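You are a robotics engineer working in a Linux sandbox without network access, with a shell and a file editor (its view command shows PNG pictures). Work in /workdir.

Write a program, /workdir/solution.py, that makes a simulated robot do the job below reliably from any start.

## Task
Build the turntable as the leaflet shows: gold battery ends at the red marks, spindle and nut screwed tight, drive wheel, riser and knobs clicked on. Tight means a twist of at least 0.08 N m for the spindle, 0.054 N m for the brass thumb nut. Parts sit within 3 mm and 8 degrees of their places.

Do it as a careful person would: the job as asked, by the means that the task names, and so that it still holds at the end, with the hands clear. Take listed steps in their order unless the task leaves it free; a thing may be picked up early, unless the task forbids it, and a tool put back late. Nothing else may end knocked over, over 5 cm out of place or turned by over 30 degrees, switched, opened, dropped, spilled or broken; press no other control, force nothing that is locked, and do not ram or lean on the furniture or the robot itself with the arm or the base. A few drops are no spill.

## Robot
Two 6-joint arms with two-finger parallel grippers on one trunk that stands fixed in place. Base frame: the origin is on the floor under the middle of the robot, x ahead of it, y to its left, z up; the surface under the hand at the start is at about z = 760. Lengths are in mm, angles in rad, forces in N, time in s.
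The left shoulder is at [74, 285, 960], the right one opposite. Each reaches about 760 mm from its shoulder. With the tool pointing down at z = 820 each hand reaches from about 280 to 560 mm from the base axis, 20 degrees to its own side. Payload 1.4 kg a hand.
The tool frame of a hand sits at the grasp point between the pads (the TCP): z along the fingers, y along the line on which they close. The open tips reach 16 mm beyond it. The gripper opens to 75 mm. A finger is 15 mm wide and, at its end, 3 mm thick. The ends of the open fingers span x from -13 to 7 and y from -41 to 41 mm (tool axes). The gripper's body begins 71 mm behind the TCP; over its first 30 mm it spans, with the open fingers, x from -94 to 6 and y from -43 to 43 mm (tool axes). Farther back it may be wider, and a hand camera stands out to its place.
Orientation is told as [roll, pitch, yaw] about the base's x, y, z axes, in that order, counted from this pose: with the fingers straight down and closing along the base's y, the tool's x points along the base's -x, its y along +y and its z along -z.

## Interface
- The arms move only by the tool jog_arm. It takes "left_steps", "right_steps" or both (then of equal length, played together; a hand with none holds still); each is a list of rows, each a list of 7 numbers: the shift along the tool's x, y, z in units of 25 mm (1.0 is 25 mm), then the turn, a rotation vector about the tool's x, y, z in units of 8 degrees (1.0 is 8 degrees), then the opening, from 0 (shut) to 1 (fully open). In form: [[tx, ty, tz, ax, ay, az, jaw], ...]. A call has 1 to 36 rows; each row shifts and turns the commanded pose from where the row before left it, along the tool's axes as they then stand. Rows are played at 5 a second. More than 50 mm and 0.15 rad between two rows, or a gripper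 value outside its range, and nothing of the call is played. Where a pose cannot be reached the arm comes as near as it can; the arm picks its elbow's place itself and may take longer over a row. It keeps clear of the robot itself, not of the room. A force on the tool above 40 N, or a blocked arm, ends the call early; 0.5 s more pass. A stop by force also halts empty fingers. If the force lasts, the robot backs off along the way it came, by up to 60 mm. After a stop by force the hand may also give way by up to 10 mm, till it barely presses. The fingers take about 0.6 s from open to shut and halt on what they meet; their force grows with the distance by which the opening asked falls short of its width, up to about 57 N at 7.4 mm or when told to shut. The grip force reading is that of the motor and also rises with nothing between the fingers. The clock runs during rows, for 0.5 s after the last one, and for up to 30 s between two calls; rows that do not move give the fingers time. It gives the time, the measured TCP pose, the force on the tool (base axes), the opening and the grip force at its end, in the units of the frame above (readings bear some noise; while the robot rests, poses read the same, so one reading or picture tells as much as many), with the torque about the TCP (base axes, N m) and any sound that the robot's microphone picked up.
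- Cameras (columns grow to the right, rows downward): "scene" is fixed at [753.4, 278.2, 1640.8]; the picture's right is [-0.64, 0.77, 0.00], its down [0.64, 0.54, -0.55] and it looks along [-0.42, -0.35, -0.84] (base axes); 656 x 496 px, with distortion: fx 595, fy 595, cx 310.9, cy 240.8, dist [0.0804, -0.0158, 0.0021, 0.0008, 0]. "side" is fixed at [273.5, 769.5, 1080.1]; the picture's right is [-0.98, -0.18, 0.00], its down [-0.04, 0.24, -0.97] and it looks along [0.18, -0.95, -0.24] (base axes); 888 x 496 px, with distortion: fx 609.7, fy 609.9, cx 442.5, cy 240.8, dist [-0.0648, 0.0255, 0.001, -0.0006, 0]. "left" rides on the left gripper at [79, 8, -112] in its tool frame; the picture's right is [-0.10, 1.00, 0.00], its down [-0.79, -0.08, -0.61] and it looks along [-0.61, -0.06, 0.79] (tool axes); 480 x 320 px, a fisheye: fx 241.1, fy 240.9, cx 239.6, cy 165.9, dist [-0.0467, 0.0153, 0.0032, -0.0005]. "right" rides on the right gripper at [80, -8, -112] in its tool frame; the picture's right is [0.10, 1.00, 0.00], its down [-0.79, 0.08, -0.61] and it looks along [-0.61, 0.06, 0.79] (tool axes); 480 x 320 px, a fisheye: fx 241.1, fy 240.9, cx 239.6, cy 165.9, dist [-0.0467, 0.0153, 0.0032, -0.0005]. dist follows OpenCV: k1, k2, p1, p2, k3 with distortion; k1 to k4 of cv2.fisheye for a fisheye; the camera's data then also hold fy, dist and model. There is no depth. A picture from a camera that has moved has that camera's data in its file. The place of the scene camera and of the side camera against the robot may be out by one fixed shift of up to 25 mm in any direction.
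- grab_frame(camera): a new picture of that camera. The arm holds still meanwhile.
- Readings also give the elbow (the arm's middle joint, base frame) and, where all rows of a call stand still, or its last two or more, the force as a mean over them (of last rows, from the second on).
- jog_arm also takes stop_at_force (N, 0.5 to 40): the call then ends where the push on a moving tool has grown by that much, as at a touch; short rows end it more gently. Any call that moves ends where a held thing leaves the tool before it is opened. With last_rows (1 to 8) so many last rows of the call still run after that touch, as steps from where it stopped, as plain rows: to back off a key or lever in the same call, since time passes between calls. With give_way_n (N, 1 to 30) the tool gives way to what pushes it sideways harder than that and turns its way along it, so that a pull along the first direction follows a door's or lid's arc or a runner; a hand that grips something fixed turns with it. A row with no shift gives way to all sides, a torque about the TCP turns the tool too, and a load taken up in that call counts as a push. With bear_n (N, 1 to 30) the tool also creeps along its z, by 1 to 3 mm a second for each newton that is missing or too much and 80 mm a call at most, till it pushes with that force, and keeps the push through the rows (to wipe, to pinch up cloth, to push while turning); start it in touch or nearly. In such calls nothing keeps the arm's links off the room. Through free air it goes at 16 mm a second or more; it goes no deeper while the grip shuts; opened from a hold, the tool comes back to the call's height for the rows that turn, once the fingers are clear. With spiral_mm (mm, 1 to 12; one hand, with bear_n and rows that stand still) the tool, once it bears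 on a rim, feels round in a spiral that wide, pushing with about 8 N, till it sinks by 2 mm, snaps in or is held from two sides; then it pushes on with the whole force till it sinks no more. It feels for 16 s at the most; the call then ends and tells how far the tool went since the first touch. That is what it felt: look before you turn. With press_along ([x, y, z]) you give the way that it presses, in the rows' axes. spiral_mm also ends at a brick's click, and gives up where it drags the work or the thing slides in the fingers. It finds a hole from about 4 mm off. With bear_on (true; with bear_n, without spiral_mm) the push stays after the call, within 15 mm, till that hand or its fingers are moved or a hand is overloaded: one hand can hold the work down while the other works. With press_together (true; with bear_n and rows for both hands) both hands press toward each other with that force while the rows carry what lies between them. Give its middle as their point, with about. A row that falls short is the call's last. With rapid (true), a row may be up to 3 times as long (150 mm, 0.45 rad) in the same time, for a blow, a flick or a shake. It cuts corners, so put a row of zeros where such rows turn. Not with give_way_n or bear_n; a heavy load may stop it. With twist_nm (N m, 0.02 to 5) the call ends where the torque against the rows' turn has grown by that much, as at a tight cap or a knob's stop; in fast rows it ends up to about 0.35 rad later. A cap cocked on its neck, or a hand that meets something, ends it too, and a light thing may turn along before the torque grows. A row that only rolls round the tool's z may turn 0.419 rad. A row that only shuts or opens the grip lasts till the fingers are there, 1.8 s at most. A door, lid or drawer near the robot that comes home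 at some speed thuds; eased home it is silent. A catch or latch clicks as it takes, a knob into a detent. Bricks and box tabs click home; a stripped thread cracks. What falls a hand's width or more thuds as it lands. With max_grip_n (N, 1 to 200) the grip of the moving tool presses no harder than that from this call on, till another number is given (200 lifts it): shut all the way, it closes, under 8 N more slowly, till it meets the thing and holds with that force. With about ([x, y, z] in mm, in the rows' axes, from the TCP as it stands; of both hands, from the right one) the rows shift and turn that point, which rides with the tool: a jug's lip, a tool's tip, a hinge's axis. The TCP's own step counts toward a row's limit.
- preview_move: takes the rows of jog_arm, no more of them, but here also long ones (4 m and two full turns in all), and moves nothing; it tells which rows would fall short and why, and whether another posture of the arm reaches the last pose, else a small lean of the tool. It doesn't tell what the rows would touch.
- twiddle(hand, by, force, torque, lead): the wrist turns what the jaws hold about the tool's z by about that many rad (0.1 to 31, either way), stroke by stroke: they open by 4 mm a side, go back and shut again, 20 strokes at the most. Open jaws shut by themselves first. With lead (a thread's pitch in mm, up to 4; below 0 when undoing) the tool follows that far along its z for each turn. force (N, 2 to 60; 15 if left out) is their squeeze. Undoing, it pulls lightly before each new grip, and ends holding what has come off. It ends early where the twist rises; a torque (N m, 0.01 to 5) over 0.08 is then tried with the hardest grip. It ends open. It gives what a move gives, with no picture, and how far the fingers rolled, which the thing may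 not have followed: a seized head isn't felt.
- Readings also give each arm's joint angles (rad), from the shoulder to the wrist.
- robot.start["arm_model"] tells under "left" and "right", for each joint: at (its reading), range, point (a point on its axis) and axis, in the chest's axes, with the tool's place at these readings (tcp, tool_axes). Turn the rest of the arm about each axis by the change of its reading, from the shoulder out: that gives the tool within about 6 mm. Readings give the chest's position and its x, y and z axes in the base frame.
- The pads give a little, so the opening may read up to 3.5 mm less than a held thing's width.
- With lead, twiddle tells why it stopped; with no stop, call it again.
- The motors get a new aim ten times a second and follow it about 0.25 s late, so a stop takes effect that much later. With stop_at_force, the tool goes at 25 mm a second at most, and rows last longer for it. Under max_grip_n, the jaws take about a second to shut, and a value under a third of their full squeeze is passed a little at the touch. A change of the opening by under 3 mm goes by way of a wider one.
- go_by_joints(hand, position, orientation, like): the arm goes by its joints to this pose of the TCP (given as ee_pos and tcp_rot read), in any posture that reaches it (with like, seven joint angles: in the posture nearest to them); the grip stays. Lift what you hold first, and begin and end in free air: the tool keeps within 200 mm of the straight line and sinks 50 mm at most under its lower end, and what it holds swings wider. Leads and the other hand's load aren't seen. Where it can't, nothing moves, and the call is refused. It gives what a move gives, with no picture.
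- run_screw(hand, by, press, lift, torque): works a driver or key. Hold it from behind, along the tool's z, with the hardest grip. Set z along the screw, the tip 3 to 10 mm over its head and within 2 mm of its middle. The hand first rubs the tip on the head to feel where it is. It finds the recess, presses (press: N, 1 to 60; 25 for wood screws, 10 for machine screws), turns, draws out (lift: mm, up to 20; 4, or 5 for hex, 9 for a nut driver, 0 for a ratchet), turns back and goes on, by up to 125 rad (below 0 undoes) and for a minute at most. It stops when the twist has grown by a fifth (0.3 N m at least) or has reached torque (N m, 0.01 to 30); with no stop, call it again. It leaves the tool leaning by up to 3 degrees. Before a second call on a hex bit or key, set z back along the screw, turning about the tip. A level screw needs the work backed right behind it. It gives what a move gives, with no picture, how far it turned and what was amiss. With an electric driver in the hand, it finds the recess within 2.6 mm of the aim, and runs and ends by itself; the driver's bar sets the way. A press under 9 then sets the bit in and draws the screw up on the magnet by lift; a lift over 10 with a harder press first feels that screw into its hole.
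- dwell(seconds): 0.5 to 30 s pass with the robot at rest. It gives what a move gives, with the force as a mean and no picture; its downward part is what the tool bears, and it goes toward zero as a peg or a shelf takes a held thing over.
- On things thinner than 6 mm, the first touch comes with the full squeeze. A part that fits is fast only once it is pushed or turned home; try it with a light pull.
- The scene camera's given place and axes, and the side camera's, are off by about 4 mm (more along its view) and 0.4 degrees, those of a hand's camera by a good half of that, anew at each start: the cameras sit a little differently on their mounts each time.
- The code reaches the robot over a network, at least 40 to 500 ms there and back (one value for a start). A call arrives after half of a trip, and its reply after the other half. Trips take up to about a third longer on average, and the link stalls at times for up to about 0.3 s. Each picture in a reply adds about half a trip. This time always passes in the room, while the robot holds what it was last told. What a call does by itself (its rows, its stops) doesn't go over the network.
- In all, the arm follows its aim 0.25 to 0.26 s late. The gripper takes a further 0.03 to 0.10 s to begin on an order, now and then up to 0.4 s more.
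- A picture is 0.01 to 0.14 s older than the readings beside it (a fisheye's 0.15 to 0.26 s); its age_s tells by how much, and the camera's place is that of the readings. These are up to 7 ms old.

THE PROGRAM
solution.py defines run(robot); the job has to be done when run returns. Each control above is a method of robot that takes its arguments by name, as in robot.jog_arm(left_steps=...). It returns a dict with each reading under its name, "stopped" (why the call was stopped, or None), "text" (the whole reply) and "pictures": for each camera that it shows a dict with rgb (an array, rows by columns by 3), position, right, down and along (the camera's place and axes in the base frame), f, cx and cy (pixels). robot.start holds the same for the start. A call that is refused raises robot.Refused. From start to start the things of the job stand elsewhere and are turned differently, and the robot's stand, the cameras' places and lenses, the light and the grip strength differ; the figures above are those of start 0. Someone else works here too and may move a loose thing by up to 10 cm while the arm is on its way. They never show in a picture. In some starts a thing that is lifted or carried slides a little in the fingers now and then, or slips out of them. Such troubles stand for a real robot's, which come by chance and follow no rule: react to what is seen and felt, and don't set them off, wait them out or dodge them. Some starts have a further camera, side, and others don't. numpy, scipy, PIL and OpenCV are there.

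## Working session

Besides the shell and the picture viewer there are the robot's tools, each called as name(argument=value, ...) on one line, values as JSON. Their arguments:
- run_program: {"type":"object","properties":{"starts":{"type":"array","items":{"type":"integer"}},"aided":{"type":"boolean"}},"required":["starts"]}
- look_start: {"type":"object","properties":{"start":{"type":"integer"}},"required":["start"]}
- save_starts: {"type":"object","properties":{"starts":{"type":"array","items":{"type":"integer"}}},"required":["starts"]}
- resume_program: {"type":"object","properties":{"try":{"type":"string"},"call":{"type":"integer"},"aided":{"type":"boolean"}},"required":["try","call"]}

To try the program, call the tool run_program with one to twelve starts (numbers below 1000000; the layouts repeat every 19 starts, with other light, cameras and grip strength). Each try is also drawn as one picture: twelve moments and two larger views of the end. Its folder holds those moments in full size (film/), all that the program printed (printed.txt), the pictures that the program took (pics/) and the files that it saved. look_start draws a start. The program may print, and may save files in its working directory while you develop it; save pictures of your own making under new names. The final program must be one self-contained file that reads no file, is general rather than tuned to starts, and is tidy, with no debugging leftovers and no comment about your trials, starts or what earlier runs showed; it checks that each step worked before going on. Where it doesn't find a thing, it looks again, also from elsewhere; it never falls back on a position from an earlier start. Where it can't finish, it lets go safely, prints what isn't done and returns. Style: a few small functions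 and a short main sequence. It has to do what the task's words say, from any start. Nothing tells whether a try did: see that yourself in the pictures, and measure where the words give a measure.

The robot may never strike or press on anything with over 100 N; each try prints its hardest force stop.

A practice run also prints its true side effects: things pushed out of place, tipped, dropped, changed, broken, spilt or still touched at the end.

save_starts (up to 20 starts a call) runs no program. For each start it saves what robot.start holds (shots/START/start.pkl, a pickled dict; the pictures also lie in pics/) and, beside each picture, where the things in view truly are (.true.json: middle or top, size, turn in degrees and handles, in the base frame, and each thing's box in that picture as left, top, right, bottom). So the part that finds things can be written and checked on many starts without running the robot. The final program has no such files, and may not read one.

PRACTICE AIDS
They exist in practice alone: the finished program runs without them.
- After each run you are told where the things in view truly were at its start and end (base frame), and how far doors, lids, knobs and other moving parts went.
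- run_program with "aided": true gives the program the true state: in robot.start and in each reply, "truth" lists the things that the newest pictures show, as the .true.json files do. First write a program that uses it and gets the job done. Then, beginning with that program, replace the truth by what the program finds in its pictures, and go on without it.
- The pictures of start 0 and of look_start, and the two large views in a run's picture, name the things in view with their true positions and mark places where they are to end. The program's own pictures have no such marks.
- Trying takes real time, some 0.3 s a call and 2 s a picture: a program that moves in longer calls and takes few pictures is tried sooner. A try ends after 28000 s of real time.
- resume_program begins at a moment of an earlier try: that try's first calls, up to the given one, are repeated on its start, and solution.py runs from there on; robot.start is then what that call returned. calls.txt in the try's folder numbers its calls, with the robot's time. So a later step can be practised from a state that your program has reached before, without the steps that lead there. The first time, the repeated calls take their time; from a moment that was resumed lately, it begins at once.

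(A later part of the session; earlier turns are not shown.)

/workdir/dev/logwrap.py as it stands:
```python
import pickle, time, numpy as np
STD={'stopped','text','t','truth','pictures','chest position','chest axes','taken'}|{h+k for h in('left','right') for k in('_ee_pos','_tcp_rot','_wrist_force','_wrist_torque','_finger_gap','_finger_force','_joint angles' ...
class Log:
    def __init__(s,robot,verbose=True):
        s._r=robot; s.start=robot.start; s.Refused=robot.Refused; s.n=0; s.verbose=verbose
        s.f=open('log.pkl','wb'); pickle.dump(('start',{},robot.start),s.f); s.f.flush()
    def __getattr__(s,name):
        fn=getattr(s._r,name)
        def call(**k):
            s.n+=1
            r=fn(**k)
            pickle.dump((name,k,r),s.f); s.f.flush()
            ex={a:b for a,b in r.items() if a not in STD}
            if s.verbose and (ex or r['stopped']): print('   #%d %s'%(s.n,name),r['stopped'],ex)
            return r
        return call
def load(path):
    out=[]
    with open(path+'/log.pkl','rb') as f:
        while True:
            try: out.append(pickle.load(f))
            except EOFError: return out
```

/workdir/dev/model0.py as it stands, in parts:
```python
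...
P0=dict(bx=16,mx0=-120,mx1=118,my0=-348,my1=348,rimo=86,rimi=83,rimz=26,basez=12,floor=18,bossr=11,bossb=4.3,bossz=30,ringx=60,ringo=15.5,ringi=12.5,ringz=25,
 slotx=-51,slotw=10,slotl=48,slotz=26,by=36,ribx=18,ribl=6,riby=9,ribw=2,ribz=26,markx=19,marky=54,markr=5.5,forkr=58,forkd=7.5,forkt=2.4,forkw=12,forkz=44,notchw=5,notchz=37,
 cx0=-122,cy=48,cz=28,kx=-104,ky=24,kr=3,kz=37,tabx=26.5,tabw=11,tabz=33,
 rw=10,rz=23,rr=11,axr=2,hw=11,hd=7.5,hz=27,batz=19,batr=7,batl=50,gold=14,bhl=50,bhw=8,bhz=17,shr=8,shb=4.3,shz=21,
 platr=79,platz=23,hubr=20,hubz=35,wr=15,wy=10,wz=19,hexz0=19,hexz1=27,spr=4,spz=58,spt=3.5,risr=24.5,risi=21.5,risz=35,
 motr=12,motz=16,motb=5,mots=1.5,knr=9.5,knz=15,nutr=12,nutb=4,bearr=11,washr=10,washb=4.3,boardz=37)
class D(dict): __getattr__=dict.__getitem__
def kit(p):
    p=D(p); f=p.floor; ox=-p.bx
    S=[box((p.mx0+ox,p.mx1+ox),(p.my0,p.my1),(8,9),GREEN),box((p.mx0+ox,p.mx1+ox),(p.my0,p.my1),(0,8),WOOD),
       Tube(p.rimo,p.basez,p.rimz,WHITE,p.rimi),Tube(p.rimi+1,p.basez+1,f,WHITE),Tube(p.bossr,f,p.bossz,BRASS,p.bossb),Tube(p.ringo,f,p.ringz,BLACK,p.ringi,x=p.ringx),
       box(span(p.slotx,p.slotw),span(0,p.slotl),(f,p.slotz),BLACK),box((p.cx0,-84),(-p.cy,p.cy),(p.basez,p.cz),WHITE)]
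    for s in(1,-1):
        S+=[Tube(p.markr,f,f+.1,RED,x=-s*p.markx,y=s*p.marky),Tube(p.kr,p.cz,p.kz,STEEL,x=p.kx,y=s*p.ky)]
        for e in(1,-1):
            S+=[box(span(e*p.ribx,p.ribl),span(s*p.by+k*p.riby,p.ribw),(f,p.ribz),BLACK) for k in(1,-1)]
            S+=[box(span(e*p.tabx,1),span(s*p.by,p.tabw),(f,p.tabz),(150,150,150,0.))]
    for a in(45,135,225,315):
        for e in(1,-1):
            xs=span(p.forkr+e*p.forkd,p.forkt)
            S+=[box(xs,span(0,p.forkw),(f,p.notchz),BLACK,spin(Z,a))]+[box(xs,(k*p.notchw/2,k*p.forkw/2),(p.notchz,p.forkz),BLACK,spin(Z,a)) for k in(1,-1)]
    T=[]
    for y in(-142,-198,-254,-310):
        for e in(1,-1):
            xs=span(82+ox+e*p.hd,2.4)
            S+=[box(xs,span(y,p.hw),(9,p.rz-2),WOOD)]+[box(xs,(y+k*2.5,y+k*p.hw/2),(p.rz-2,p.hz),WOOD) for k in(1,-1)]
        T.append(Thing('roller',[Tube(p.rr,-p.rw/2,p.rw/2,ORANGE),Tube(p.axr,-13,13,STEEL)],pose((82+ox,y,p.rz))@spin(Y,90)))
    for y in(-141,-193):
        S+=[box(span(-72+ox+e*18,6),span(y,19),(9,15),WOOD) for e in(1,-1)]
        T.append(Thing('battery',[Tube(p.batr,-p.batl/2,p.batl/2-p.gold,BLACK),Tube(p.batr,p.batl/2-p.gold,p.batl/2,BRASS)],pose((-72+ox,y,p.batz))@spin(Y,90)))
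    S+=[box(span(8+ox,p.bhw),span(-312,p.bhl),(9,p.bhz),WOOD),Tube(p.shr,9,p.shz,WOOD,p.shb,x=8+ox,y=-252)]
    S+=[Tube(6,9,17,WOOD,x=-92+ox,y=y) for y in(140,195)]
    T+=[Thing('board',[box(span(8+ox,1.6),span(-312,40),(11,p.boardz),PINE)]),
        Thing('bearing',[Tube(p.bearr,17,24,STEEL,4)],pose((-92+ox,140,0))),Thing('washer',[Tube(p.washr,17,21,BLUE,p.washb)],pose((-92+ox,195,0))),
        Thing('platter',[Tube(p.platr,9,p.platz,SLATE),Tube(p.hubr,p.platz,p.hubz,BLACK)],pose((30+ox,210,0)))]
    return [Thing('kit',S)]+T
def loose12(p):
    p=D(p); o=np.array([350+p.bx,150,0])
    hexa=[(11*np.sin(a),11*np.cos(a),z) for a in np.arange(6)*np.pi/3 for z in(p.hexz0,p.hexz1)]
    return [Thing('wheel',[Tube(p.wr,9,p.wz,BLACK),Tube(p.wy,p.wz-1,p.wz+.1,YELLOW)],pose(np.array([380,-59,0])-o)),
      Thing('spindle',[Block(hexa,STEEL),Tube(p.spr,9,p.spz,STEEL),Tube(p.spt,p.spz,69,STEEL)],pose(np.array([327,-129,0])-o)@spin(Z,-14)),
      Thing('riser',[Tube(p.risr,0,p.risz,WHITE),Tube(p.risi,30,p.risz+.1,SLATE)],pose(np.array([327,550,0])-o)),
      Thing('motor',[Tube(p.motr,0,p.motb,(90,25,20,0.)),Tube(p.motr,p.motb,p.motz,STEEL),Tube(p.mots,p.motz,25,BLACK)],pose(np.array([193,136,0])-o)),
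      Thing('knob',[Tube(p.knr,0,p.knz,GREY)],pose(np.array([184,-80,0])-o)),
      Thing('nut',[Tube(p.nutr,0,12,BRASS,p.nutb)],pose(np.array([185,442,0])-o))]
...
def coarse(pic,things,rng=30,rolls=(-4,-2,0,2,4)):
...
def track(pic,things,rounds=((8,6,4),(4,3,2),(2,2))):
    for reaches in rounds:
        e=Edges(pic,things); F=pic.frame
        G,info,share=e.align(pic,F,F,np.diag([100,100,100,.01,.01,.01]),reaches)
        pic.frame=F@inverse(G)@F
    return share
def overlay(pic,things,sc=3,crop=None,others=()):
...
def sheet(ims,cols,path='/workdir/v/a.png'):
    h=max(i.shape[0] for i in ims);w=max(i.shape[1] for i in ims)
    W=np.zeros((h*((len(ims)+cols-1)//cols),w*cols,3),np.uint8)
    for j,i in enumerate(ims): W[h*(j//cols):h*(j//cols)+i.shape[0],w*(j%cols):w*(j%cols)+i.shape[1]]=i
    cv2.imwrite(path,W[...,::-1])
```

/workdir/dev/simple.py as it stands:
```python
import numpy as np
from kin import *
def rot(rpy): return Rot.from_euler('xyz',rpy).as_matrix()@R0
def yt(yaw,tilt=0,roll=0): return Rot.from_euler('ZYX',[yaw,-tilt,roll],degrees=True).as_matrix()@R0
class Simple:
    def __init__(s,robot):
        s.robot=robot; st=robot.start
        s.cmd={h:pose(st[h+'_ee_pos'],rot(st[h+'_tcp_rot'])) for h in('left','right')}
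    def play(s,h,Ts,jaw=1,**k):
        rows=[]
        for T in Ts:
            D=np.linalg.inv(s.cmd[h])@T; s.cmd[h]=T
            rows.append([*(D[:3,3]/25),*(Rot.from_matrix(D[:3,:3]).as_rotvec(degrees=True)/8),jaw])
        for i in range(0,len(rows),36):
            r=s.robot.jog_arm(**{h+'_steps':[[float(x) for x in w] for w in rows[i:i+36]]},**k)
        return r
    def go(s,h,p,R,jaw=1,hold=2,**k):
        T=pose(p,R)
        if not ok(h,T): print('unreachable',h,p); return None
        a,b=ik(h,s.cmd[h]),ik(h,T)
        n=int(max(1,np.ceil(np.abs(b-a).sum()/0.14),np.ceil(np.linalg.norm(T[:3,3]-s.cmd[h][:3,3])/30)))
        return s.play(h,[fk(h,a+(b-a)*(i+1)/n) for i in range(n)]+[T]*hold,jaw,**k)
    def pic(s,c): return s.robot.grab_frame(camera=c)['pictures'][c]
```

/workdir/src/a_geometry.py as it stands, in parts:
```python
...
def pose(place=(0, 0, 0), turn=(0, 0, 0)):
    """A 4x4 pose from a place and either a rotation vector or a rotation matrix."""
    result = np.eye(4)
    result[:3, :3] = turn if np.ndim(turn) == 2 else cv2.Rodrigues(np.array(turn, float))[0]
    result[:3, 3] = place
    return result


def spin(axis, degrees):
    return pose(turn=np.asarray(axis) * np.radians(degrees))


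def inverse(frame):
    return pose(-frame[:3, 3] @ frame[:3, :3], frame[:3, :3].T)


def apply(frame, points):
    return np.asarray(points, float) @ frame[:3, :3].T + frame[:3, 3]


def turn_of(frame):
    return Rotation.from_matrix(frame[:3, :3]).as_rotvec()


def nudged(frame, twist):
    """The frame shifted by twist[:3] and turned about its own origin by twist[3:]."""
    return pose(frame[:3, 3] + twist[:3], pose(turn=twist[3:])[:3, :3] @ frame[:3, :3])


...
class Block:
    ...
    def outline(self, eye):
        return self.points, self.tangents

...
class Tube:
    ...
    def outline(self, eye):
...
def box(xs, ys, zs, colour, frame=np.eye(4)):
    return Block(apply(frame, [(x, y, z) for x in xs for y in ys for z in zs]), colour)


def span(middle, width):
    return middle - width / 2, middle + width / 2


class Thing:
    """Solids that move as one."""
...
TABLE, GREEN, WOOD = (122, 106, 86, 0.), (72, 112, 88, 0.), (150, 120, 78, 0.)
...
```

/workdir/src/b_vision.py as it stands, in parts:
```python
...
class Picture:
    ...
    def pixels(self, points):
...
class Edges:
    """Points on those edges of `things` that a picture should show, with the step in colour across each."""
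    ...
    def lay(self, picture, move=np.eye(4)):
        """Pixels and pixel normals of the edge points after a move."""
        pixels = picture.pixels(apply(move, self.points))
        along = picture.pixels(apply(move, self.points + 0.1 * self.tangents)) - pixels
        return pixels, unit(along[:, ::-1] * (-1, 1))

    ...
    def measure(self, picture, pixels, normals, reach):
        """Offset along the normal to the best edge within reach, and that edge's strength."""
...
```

View /workdir/v/a.png

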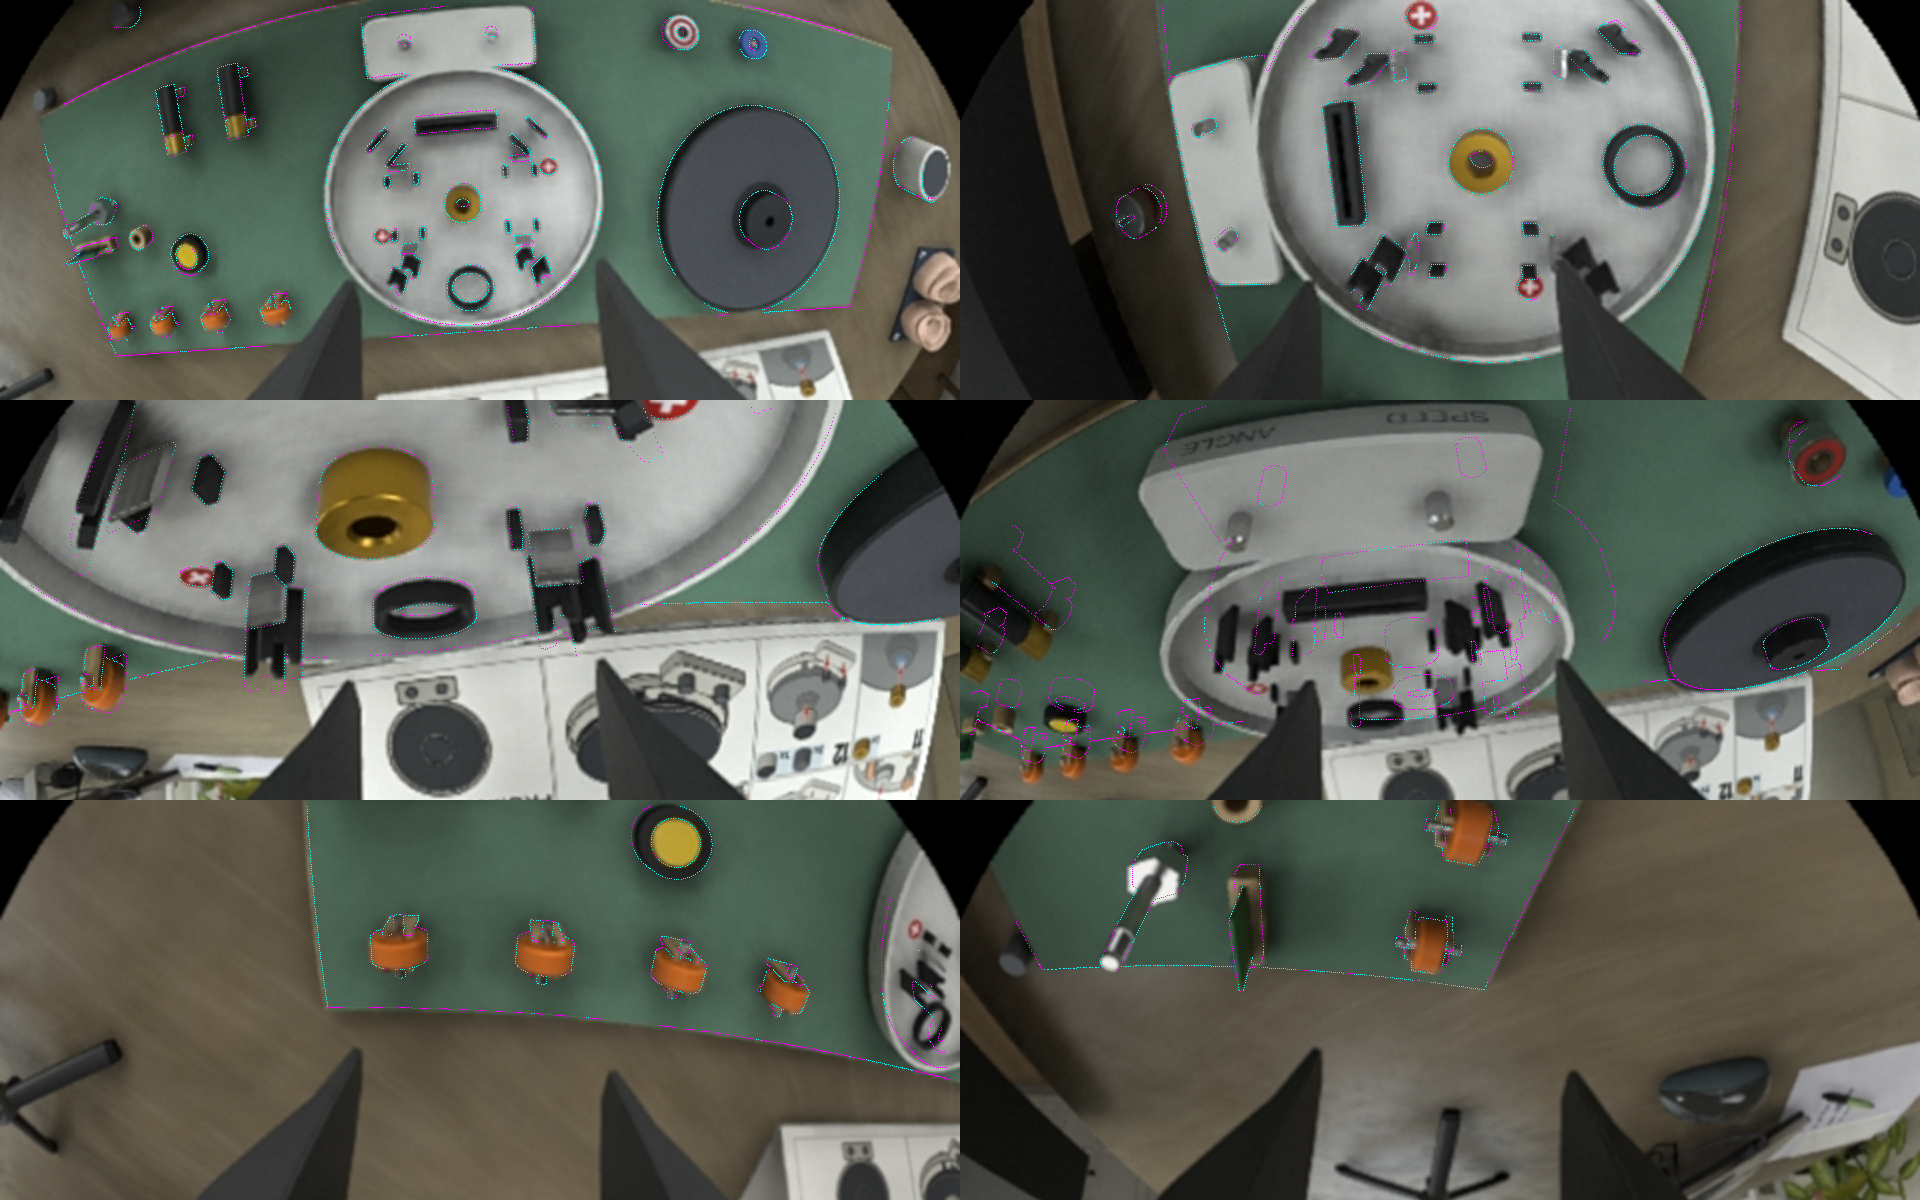

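```bash
cd /workdir/dev && cat > ba.py <<'EOF'
from model0 import *
def flat(things): return [(t.frame,s) for t in things for s in t.solids]
def pts(F,s,eye): return apply(F,s.outline(apply(inverse(F),eye))[0])
def bundle(pics,build,P,fixed=(),reach=3,scale=1.,sig=2.,Pp=None):
    Pp=Pp or P
    names=[k for k in P if k not in fixed]; things=build(P); base=flat(things); ch=[]
    for k in names:
        pert=flat(build({**P,k:P[k]+1e-3}))
        ch.append([(i,a) for i,(a,b) in enumerate(zip(pert,base)) if a[1].points.shape==b[1].points.shape and (abs(a[1].points-b[1].points).max()>1e-9 or abs(a[0]-b[0]).max()>1e-12)])
    n=len(names); H=np.eye(n)/sig**2; data=[]
    for pic in pics:
        e=Edges(pic,things); eye=pic.frame[:3,3]; uv,nr=e.lay(pic); off,st=e.measure(pic,uv,nr,reach)
        sh=np.stack([((pic.pixels(e.points+0.01*a)-uv)*nr).sum(1)*100 for a in(X,Y,Z)],1)
        Jc=np.c_[sh,np.cross(e.points-eye,sh)]
        B=[pts(F,s,eye) for F,s in base]; o=np.r_[0,np.cumsum([len(b) for b in B])]; own=np.searchsorted(o,e.index,'right')-1
        Jp=np.zeros((len(uv),n))
        for j,c in enumerate(ch):
            for i,(F,s) in c:
                m=np.flatnonzero(own==i)
                if len(m):
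                    a=pts(F,s,eye)
                    if a.shape==B[i].shape:
                        d=(a-B[i])[e.index[m]-o[i]]*1e3
                        if abs(d).max()<20: Jp[m,j]=(d*sh[m]).sum(1)
        data.append([Jc,Jp,off,st,np.zeros(6)])
    x=np.zeros(n); d0=np.array([P[k]-Pp[k] for k in names])
    for sc in(2*scale,scale,scale):
        H=np.eye(n)/sig**2; g=-d0/sig**2; keep=[]
        for d in data:
            Jc,Jp,off,st,c=d; r=off-Jc@c-Jp@x; w=4*st**2/(st**2+60)/(1+(r/sc)**2)**2
            A=np.linalg.inv(Jc.T@(w[:,None]*Jc)+np.diag([.01]*3+[100]*3)); Bm=Jc.T@(w[:,None]*Jp); b=Jc.T@(w*off)
            H+=Jp.T@(w[:,None]*Jp)-Bm.T@A@Bm; g+=Jp.T@(w*off)-Bm.T@A@b; keep.append((A,Bm,b))
        x=np.linalg.solve(H,g)
        for d,(A,Bm,b) in zip(data,keep): d[4]=A@(b-Bm@x)
    rs=[]
    for pic,d in zip(pics,data):
        F=pic.frame; pic.frame=F@inverse(nudged(F,d[4]))@F; rs.append((d[2]-d[0]@d[4]-d[1]@x)[d[3]>5])
    sd=np.sqrt(np.diag(np.linalg.inv(H)))
    print('views',len(pics),'median res %.3f'%np.median(abs(np.concatenate(rs))),'max step %.2f'%abs(x).max(),names[abs(x).argmax()])
    return {**P,**{k:P[k]+v for k,v in zip(names,x)}},dict(zip(names,sd))
def relock(pic,things,T0,tries=12):
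    rng=np.random.default_rng(0); best=(track(pic,things),pic.frame)
    for i in range(tries):
        if best[0]>0.62: break
        pic.frame=nudged(T0,np.r_[rng.normal(size=3)*6*(i>0),0,0,0])
        try: coarse(pic,things,rng=24,rolls=(-3,0,3)); track(pic,things); s=track(pic,things)
        except Exception: continue
        if s>best[0]: best=(s,pic.frame)
    pic.frame=best[1]; return best[0]
EOF
cat > t2.py <<'EOF'
from ba import *
import pickle
V=pickle.load(open('views12.pkl','rb')); P=dict(P0); build=lambda p:kit(p)+loose12(p)
W=pose((-366,-150,-760))
for reach,sc in((5,2),(4,1.5),(3,1),(3,1)):
    P,sd=bundle([v['pic'] for v in V if v['s']>.42],build,P,reach=reach,scale=sc,fixed=('rz','batz'))
things=build(P)
for v in V:
    T0=W@v['pic'].told
    if v['h']=='left': T0=nudged(T0,np.r_[14,2,0,np.radians([0,5.5,1.5])])
    v['s']=relock(v['pic'],things,T0,4)
print([(v['n'],round(float(v['s']),2)) for v in V])
for reach,sc in((4,1.5),(3,1),(3,.7),(2,.7)):
    P,sd=bundle([v['pic'] for v in V if v['s']>.45],build,P,reach=reach,scale=sc,fixed=('rz','batz'))
print(' '.join(f'{k}={P[k]:.2f}({sd.get(k,0):.2f})' for k in P))
pickle.dump(V,open('views12.pkl','wb')); pickle.dump(P,open('P.pkl','wb'))
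EOF
time python3 t2.py
```

```text
views 21 median res 0.264 max step 4.60 motb
views 21 median res 0.238 max step 5.00 rimi
views 21 median res 0.255 max step 0.98 rimi
views 21 median res 0.266 max step 0.74 rimz
[(3, 0.76), (5, 0.74), (7, 0.73), (9, 0.71), (11, 0.86), (13, 0.74), (15, 0.73), (17, 0.82), (19, 0.73), (21, 0.64), (23, 0.7), (25, 0.69), (27, 0.29), (29, 0.32), (31, 0.45), (33, 0.59), (35, 0.62), (37, 0.54), (39, 0.59), (41, 0.37), (43, 0.54), (45, 0.68), (47, 0.37), (49, 0.59), (70, 0.51), (72, 0.36), (74, 0.58), (76, 0.6), (78, 0.35), (80, 0.64), (82, 0.54), (84, 0.69), (86, 0.51), (88, 0.62), (90, 0.54), (92, 0.49), (94, 0.44), (96, 0.46), (98, 0.47), (100, 0.49), (102, 0.53), (104, 0.64), (106, 0.63), (108, 0.47)]
views 37 median res 0.332 max step 3.42 my1
views 37 median res 0.298 max step 0.68 mots
views 37 median res 0.284 max step 0.32 motb
views 37 median res 0.256 max step 0.47 motb
bx=17.06(0.03) mx0=-117.93(0.02) mx1=117.46(0.06) my0=-346.90(0.06) my1=347.80(0.07) rimo=87.93(0.23) rimi=90.15(0.03) rimz=25.10(0.37) basez=11.68(0.07) floor=19.37(0.04) bossr=10.75(0.02) bossb=4.94(0.05) bossz=30.87(0.05) ringx=59.78(0.03) ringo=15.21(0.02) ringi=12.42(0.02) ringz=25.44(0.06) slotx=-49.85(0.02) slotw=9.65(0.04) slotl=47.33(0.07) slotz=26.64(0.06) by=35.85(0.01) ribx=17.95(0.02) ribl=5.44(0.04) riby=8.95(0.01) ribw=2.57(0.02) ribz=26.92(0.05) markx=18.97(0.03) marky=53.85(0.03) markr=5.30(0.02) forkr=57.81(0.02) forkd=7.08(0.01) forkt=2.73(0.03) forkw=11.52(0.03) forkz=40.53(0.05) notchw=5.28(0.06) notchz=34.74(0.07) cx0=-119.68(0.04) cy=47.42(0.04) cz=28.36(0.07) kx=-101.09(0.04) ky=23.81(0.04) kr=2.62(0.03) kz=38.30(0.09) tabx=26.18(0.03) tabw=10.02(0.06) tabz=33.92(0.06) rw=8.11(0.09) rz=23.00(0.00) rr=10.74(0.02) axr=1.26(0.05) hw=11.95(0.07)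 hd=7.48(0.04) hz=27.17(0.07) batz=19.00(0.00) batr=6.56(0.03) batl=47.93(0.11) gold=13.80(0.07) bhl=46.86(0.21) bhw=11.68(0.13) bhz=18.22(0.17) shr=7.85(0.05) shb=4.63(0.20) shz=22.06(0.10) platr=78.66(0.02) platz=22.59(0.05) hubr=19.61(0.04) hubz=34.61(0.07) wr=14.51(0.03) wy=9.90(0.03) wz=18.31(0.05) hexz0=19.86(0.14) hexz1=30.15(0.11) spr=3.60(2.00) spz=55.83(0.19) spt=2.28(0.05) risr=24.41(0.05) risi=21.60(0.06) risz=35.11(0.12) motr=11.65(0.08) motz=15.38(0.19) motb=0.48(0.19) mots=0.27(0.14) knr=9.78(0.21) knz=10.65(0.59) nutr=10.60(0.09) nutb=4.47(0.18) bearr=10.75(0.03) washr=9.76(0.03) washb=3.66(0.09) boardz=35.75(0.09)
real	2m36.080s
user	2m53.473s
sys	0m1.356s
```

```bash
cd /workdir/dev && sed -i 's/WHITE,p.rimi),Tube(p.rimi+1,/WHITE,p.rimo-3),Tube(p.rimo-2,/' model0.py && cat > t3.py <<'EOF'
from ba import *
import pickle
V=pickle.load(open('views12.pkl','rb')); P=pickle.load(open('P.pkl','rb')); build=lambda p:kit(p)+loose12(p)
P.update(rimo=85.7,rimz=29,motb=5,mots=1,knz=15,nutr=12,bx=16.5)
for reach,sc in((4,1.5),(3,1),(3,.7),(2,.7)):
    P,sd=bundle([v['pic'] for v in V if v['s']>.45],build,P,reach=reach,scale=sc,fixed=('rz','batz','rimi','motb','mots','knz','nutr'))
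print(' '.join(f'{k}={P[k]:.2f}' for k in P))
things=build(P)
for v in V: v['s']=track(v['pic'],things)
print([(v['n'],round(float(v['s']),2)) for v in V])
pickle.dump(V,open('views12.pkl','wb')); pickle.dump(P,open('P.pkl','wb'))
sheet([overlay(v['pic'],things,2,(0,0,480,200)) for v in V if v['n'] in(70,72,78,90,92,33)],2)
EOF
time python3 t3.py
```

```text
views 37 median res 0.282 max step 0.59 nutb
views 37 median res 0.254 max step 0.46 basez
views 37 median res 0.245 max step 0.69 basez
views 37 median res 0.218 max step 0.70 basez
bx=17.02 mx0=-117.89 mx1=117.35 my0=-346.91 my1=347.76 rimo=85.73 rimi=90.15 rimz=28.90 basez=13.70 floor=19.16 bossr=10.76 bossb=4.95 bossz=30.71 ringx=59.88 ringo=15.24 ringi=12.44 ringz=25.23 slotx=-49.87 slotw=9.59 slotl=47.32 slotz=26.58 by=35.90 ribx=17.97 ribl=5.44 riby=8.97 ribw=2.56 ribz=26.77 markx=18.98 marky=53.92 markr=5.31 forkr=57.87 forkd=7.08 forkt=2.72 forkw=11.54 forkz=40.42 notchw=5.23 notchz=34.63 cx0=-119.99 cy=47.83 cz=27.79 kx=-101.14 ky=23.83 kr=2.63 kz=38.28 tabx=26.07 tabw=9.90 tabz=33.81 rw=8.04 rz=23.00 rr=10.74 axr=1.13 hw=11.98 hd=7.50 hz=27.17 batz=19.00 batr=6.54 batl=48.02 gold=13.83 bhl=46.67 bhw=11.69 bhz=18.24 shr=7.85 shb=4.78 shz=22.04 platr=78.66 platz=22.57 hubr=19.61 hubz=34.57 wr=14.49 wy=9.88 wz=18.28 hexz0=19.90 hexz1=30.16 spr=3.60 spz=55.72 spt=2.24 risr=24.41 risi=21.62 risz=35.11 motr=11.37 motz=15.72 motb=5.00 mots=1.00 knr=9.32 knz=15.00 nutr=12.00 nutb=5.11 bearr=10.75 washr=9.75 washb=3.82 boardz=35.78
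[(3, 0.81), (5, 0.83), (7, 0.84), (9, 0.81), (11, 0.9), (13, 0.86), (15, 0.8), (17, 0.89), (19, 0.78), (21, 0.81), (23, 0.83), (25, 0.87), (27, 0.25), (29, 0.29), (31, 0.44), (33, 0.58), (35, 0.6), (37, 0.53), (39, 0.6), (41, 0.39), (43, 0.5), (45, 0.89), (47, 0.6), (49, 0.62), (70, 0.5), (72, 0.31), (74, 0.58), (76, 0.59), (78, 0.35), (80, 0.66), (82, 0.49), (84, 0.69), (86, 0.5), (88, 0.64), (90, 0.52), (92, 0.5), (94, 0.47), (96, 0.49), (98, 0.45), (100, 0.62), (102, 0.59), (104, 0.74), (106, 0.72), (108, 0.47)]
real	0m49.010s
user	0m54.024s
sys	0m1.097s
```

View /workdir/v/a.png

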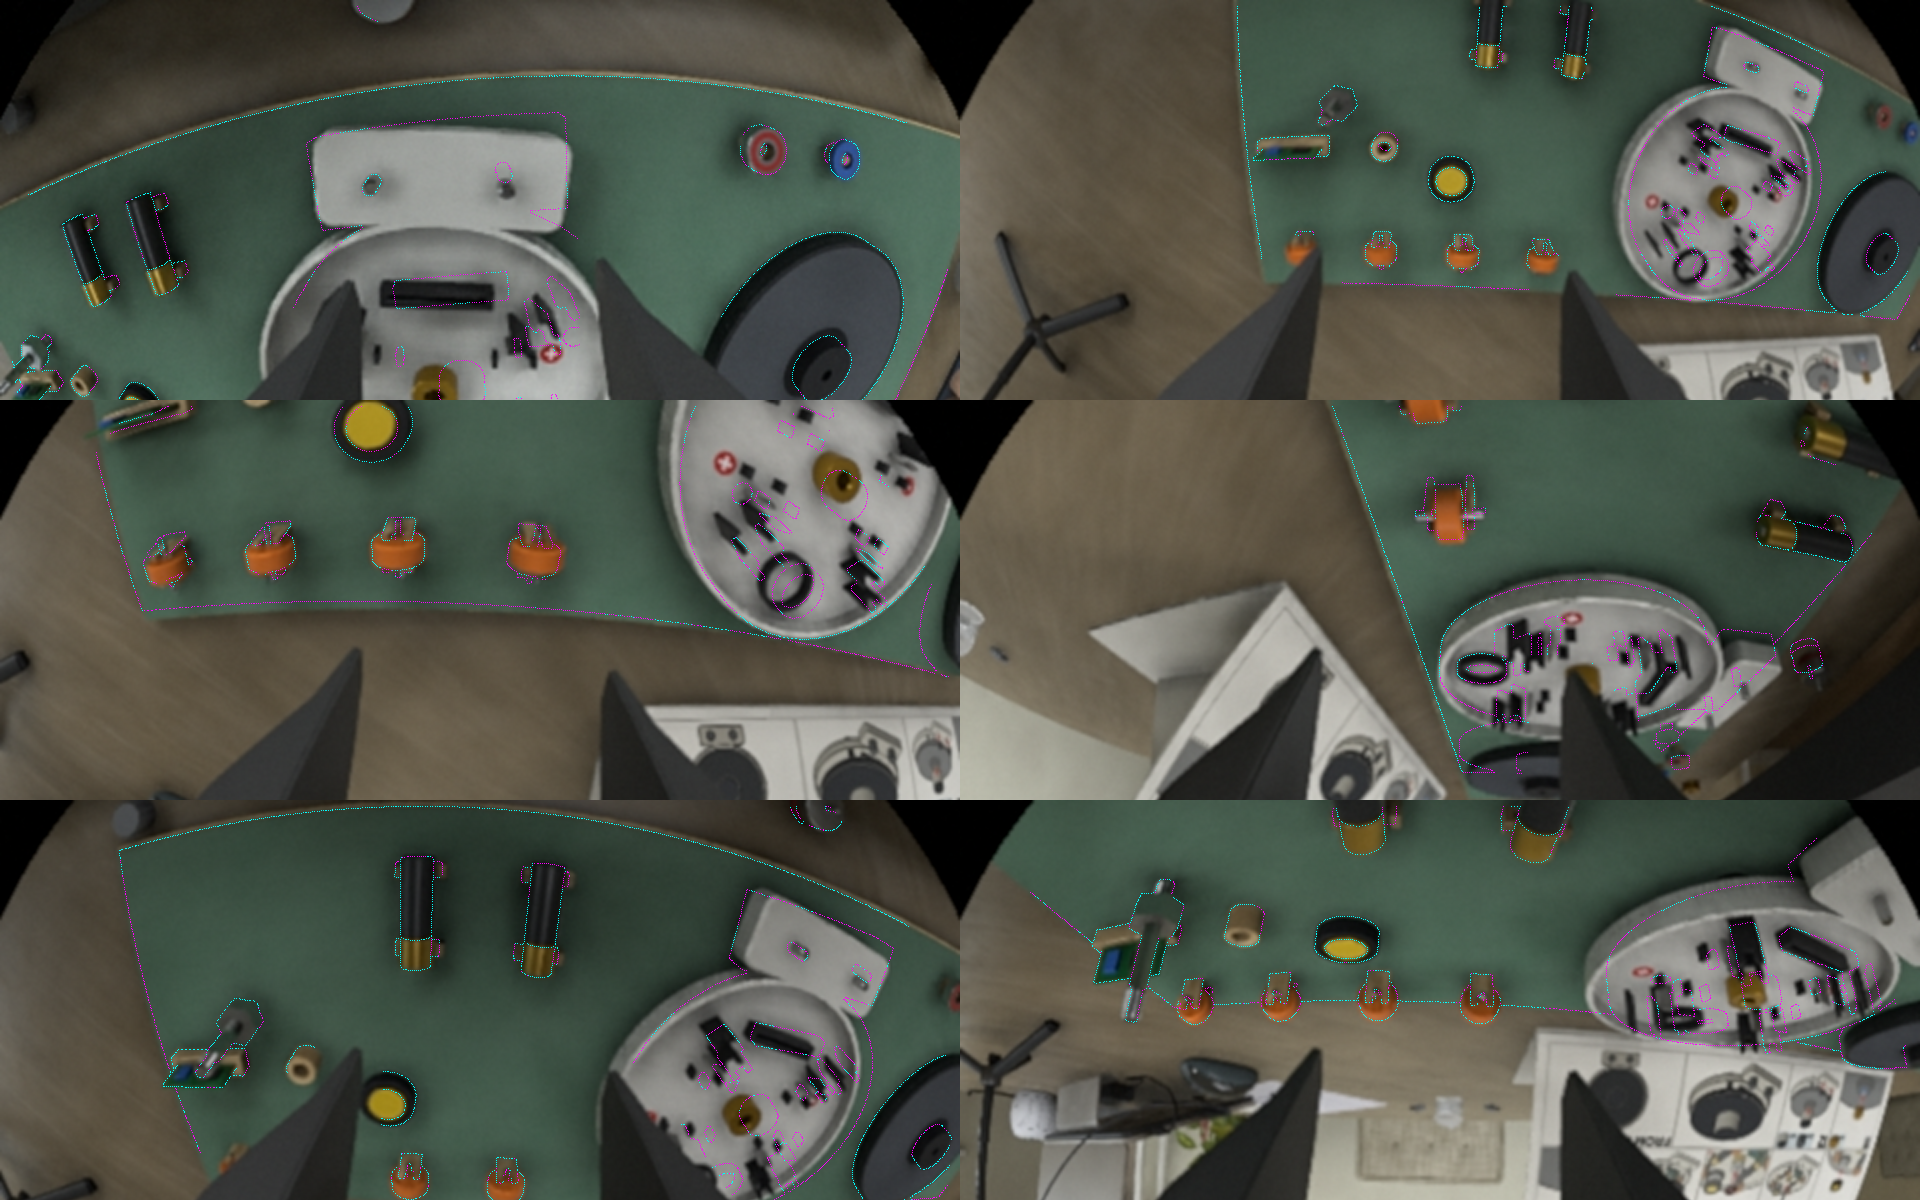

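```bash
cd /workdir/dev
python3 - <<'EOF'
import re
s=open('model0.py').read()
s=s.replace("def kit(p):","def kit(p,moved=0):")
s=s.replace("    T=[]\n    for y in(-142","    T=[Thing('base',S[2:],pose((p.ux,p.uy,0))@spin(Z,p.ua) if moved else pose((0,p.vy,0))@spin(Z,p.va))]; S=S[:2]\n    for y in(-142")
s=s.replace("box((p.mx0+ox,p.mx1+ox),(p.my0,p.my1),(0,8),WOOD)","box((p.mx0+ox-p.lip,p.mx1+ox+p.lip),(p.my0-p.lip,p.my1+p.lip),(0,8),WOOD)")
s=s.replace("82+ox","p.rx+ox").replace("-72+ox","p.batx+ox").replace("-92+ox","p.bex+ox").replace("30+ox,210","p.plx+ox,p.ply").replace("span(8+ox,p.bhw)","span(p.box+ox,p.bhw)").replace("span(8+ox,1.6)","span(p.box+ox,1.6)").replace("x=8+ox","x=p.shx+ox")
s=s.replace("S+=[box(span(p.batx+ox+e*18,6),span(y,19),(9,15),WOOD) for e in(1,-1)]","S+=[box(span(p.batx+ox+e*18,p.bcl),span(y+k*p.bcy,p.bcw),(9,p.bcz),WOOD) for e in(1,-1) for k in(1,-1)]")
s=s.replace("[380,-59,0]","[p.wx,p.wyy,0]").replace("[327,-129,0]","[p.sx,p.sy,0]").replace("[327,550,0]","[p.rix,p.riy,0]").replace("[193,136,0]","[p.mox,p.moy,0]")
open('model0.py','w').write(s)
s=open('ba.py').read()
s=s.replace("""things=build(P); base=flat(things); ch=[]
    for k in names:
        pert=flat(build({**P,k:P[k]+1e-3}))
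        ch.append(""","""G={}
    for g in {getattr(p,'group',0) for p in pics}:
      things=build(P,g); base=flat(things); ch=[]; G[g]=things,base,ch
      for k in names:
        pert=flat(build({**P,k:P[k]+1e-3},g))
        ch.append(""").replace("        e=Edges(pic,things); eye","        things,base,ch=G[getattr(pic,'group',0)]; e=Edges(pic,things); eye")
open('ba.py','w').write(s)
EOF
cat > t4.py <<'EOF'
from ba import *
import pickle
np.set_printoptions(precision=2,suppress=True,linewidth=150)
V=pickle.load(open('views12.pkl','rb')); P=pickle.load(open('P.pkl','rb')); build=lambda p,g:kit(p,g)+loose12(p)
P.update(ux=2,uy=-8,ua=-5,vy=0,va=0,lip=1,rx=82,batx=-72,bex=-92,plx=30,ply=210,box=8,shx=8,bcl=6,bcy=9,bcw=3,bcz=19,wx=380,wyy=-59,sx=327,sy=-129,rix=327,riy=550,mox=193,moy=136,spr=4,axr=1.5,batl=50)
W=pose((-366,-150,-760))
for v in V: v['pic'].group=int(v['n']>26)
things=build(P,1); base=things[1]; rest=things[:1]+things[2:]
for v in V:
    if v['n'] in(33,35,70,90):
        pic=v['pic']; track(pic,rest); F=pic.frame; coarse(pic,[base],10); track(pic,[base]); s=track(pic,[base]); B=F@inverse(pic.frame)@base.frame; pic.frame=F
        print(v['n'],s,B[:3,3],np.degrees(turn_of(B)))
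        if v['n']==70: P.update(ux=B[0,3],uy=B[1,3],ua=np.degrees(turn_of(B)[2]))
for v in V:
    T0=W@v['pic'].told
    if v['h']=='left': T0=nudged(T0,np.r_[14,2,0,np.radians([0,5.5,1.5])])
    v['s']=relock(v['pic'],build(P,v['pic'].group),T0,4)
for reach,sc in((4,1.5),(3,1),(3,.7),(2,.7),(2,.5)):
    P,sd=bundle([v['pic'] for v in V if v['s']>.5],build,P,reach=reach,scale=sc,fixed=('rimi','motb','mots','knz','nutr','nutb'))
print(' '.join(f'{k}={P[k]:.2f}' for k in P))
for v in V: v['s']=track(v['pic'],build(P,v['pic'].group))
print([(v['n'],round(float(v['s']),2)) for v in V])
pickle.dump(V,open('views12.pkl','wb')); pickle.dump(P,open('P.pkl','wb'))
EOF
time python3 t4.py
```

```text
33 0.8323232323232324 [  1.34 -12.14  -0.35] [-0.28  0.34 -7.64]
35 0.2441860465116279 [  6.85  -3.16 -10.09] [-2.03  1.26 -8.02]
70 0.9217877094972067 [  1.1  -12.17   0.45] [ 0.39  0.04 -7.56]
90 0.8948220064724919 [  1.26 -11.9    0.24] [ 0.24 -0.21 -7.6 ]
views 44 median res 0.224 max step 2.02 bcz
views 44 median res 0.214 max step 0.56 bcw
views 44 median res 0.202 max step 0.58 bcw
views 44 median res 0.196 max step 0.27 mox
views 44 median res 0.199 max step 0.26 spz
bx=16.52 mx0=-118.35 mx1=116.90 my0=-347.11 my1=347.82 rimo=85.76 rimi=90.15 rimz=28.96 basez=14.18 floor=19.06 bossr=10.74 bossb=4.98 bossz=30.62 ringx=59.97 ringo=15.26 ringi=12.42 ringz=24.90 slotx=-49.91 slotw=9.63 slotl=47.38 slotz=26.30 by=35.96 ribx=17.98 ribl=5.40 riby=8.98 ribw=2.56 ribz=26.53 markx=18.95 marky=53.97 markr=5.33 forkr=57.95 forkd=7.08 forkt=2.69 forkw=11.51 forkz=39.94 notchw=5.36 notchz=34.54 cx0=-119.94 cy=47.89 cz=27.73 kx=-101.03 ky=23.98 kr=2.66 kz=38.27 tabx=26.21 tabw=9.92 tabz=33.72 rw=8.31 rz=22.56 rr=10.81 axr=1.50 hw=11.97 hd=7.54 hz=27.07 batz=18.85 batr=6.67 batl=48.42 gold=13.66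 bhl=46.96 bhw=12.09 bhz=17.93 shr=7.82 shb=4.05 shz=22.07 platr=78.59 platz=22.72 hubr=19.61 hubz=34.66 wr=14.51 wy=9.89 wz=18.05 hexz0=19.81 hexz1=30.11 spr=3.86 spz=56.23 spt=2.16 risr=24.56 risi=21.88 risz=35.15 motr=11.68 motz=15.57 motb=5.00 mots=1.00 knr=9.06 knz=15.00 nutr=12.00 nutb=5.11 bearr=10.72 washr=9.75 washb=3.72 boardz=35.56 ux=1.53 uy=-12.21 ua=-7.61 vy=0.21 va=0.03 lip=2.15 rx=81.38 batx=-72.78 bex=-92.33 plx=29.54 ply=210.03 box=7.62 shx=7.26 bcl=5.97 bcy=9.03 bcw=0.49 bcz=17.12 wx=379.47 wyy=-58.96 sx=326.73 sy=-128.61 rix=325.70 riy=550.23 mox=192.50 moy=136.38
[(3, 0.09), (5, 0.08), (7, 0.11), (9, 0.13), (11, 0.12), (13, 0.16), (15, 0.19), (17, 0.11), (19, 0.76), (21, 0.12), (23, 0.13), (25, 0.08), (27, 0.82), (29, 0.79), (31, 0.79), (33, 0.49), (35, 0.0), (37, 0.81), (39, 0.85), (41, 0.73), (43, 0.76), (45, 0.91), (47, 0.87), (49, 0.73), (70, 0.17), (72, 0.67), (74, 0.07), (76, 0.61), (78, 0.78), (80, 0.13), (82, 0.12), (84, 0.06), (86, 0.65), (88, 0.85), (90, 0.52), (92, 0.81), (94, 0.81), (96, 0.79), (98, 0.65), (100, 0.77), (102, 0.8), (104, 0.91), (106, 0.88), (108, 0.75)]
real	2m2.512s
user	2m11.872s
sys	0m1.949s
```

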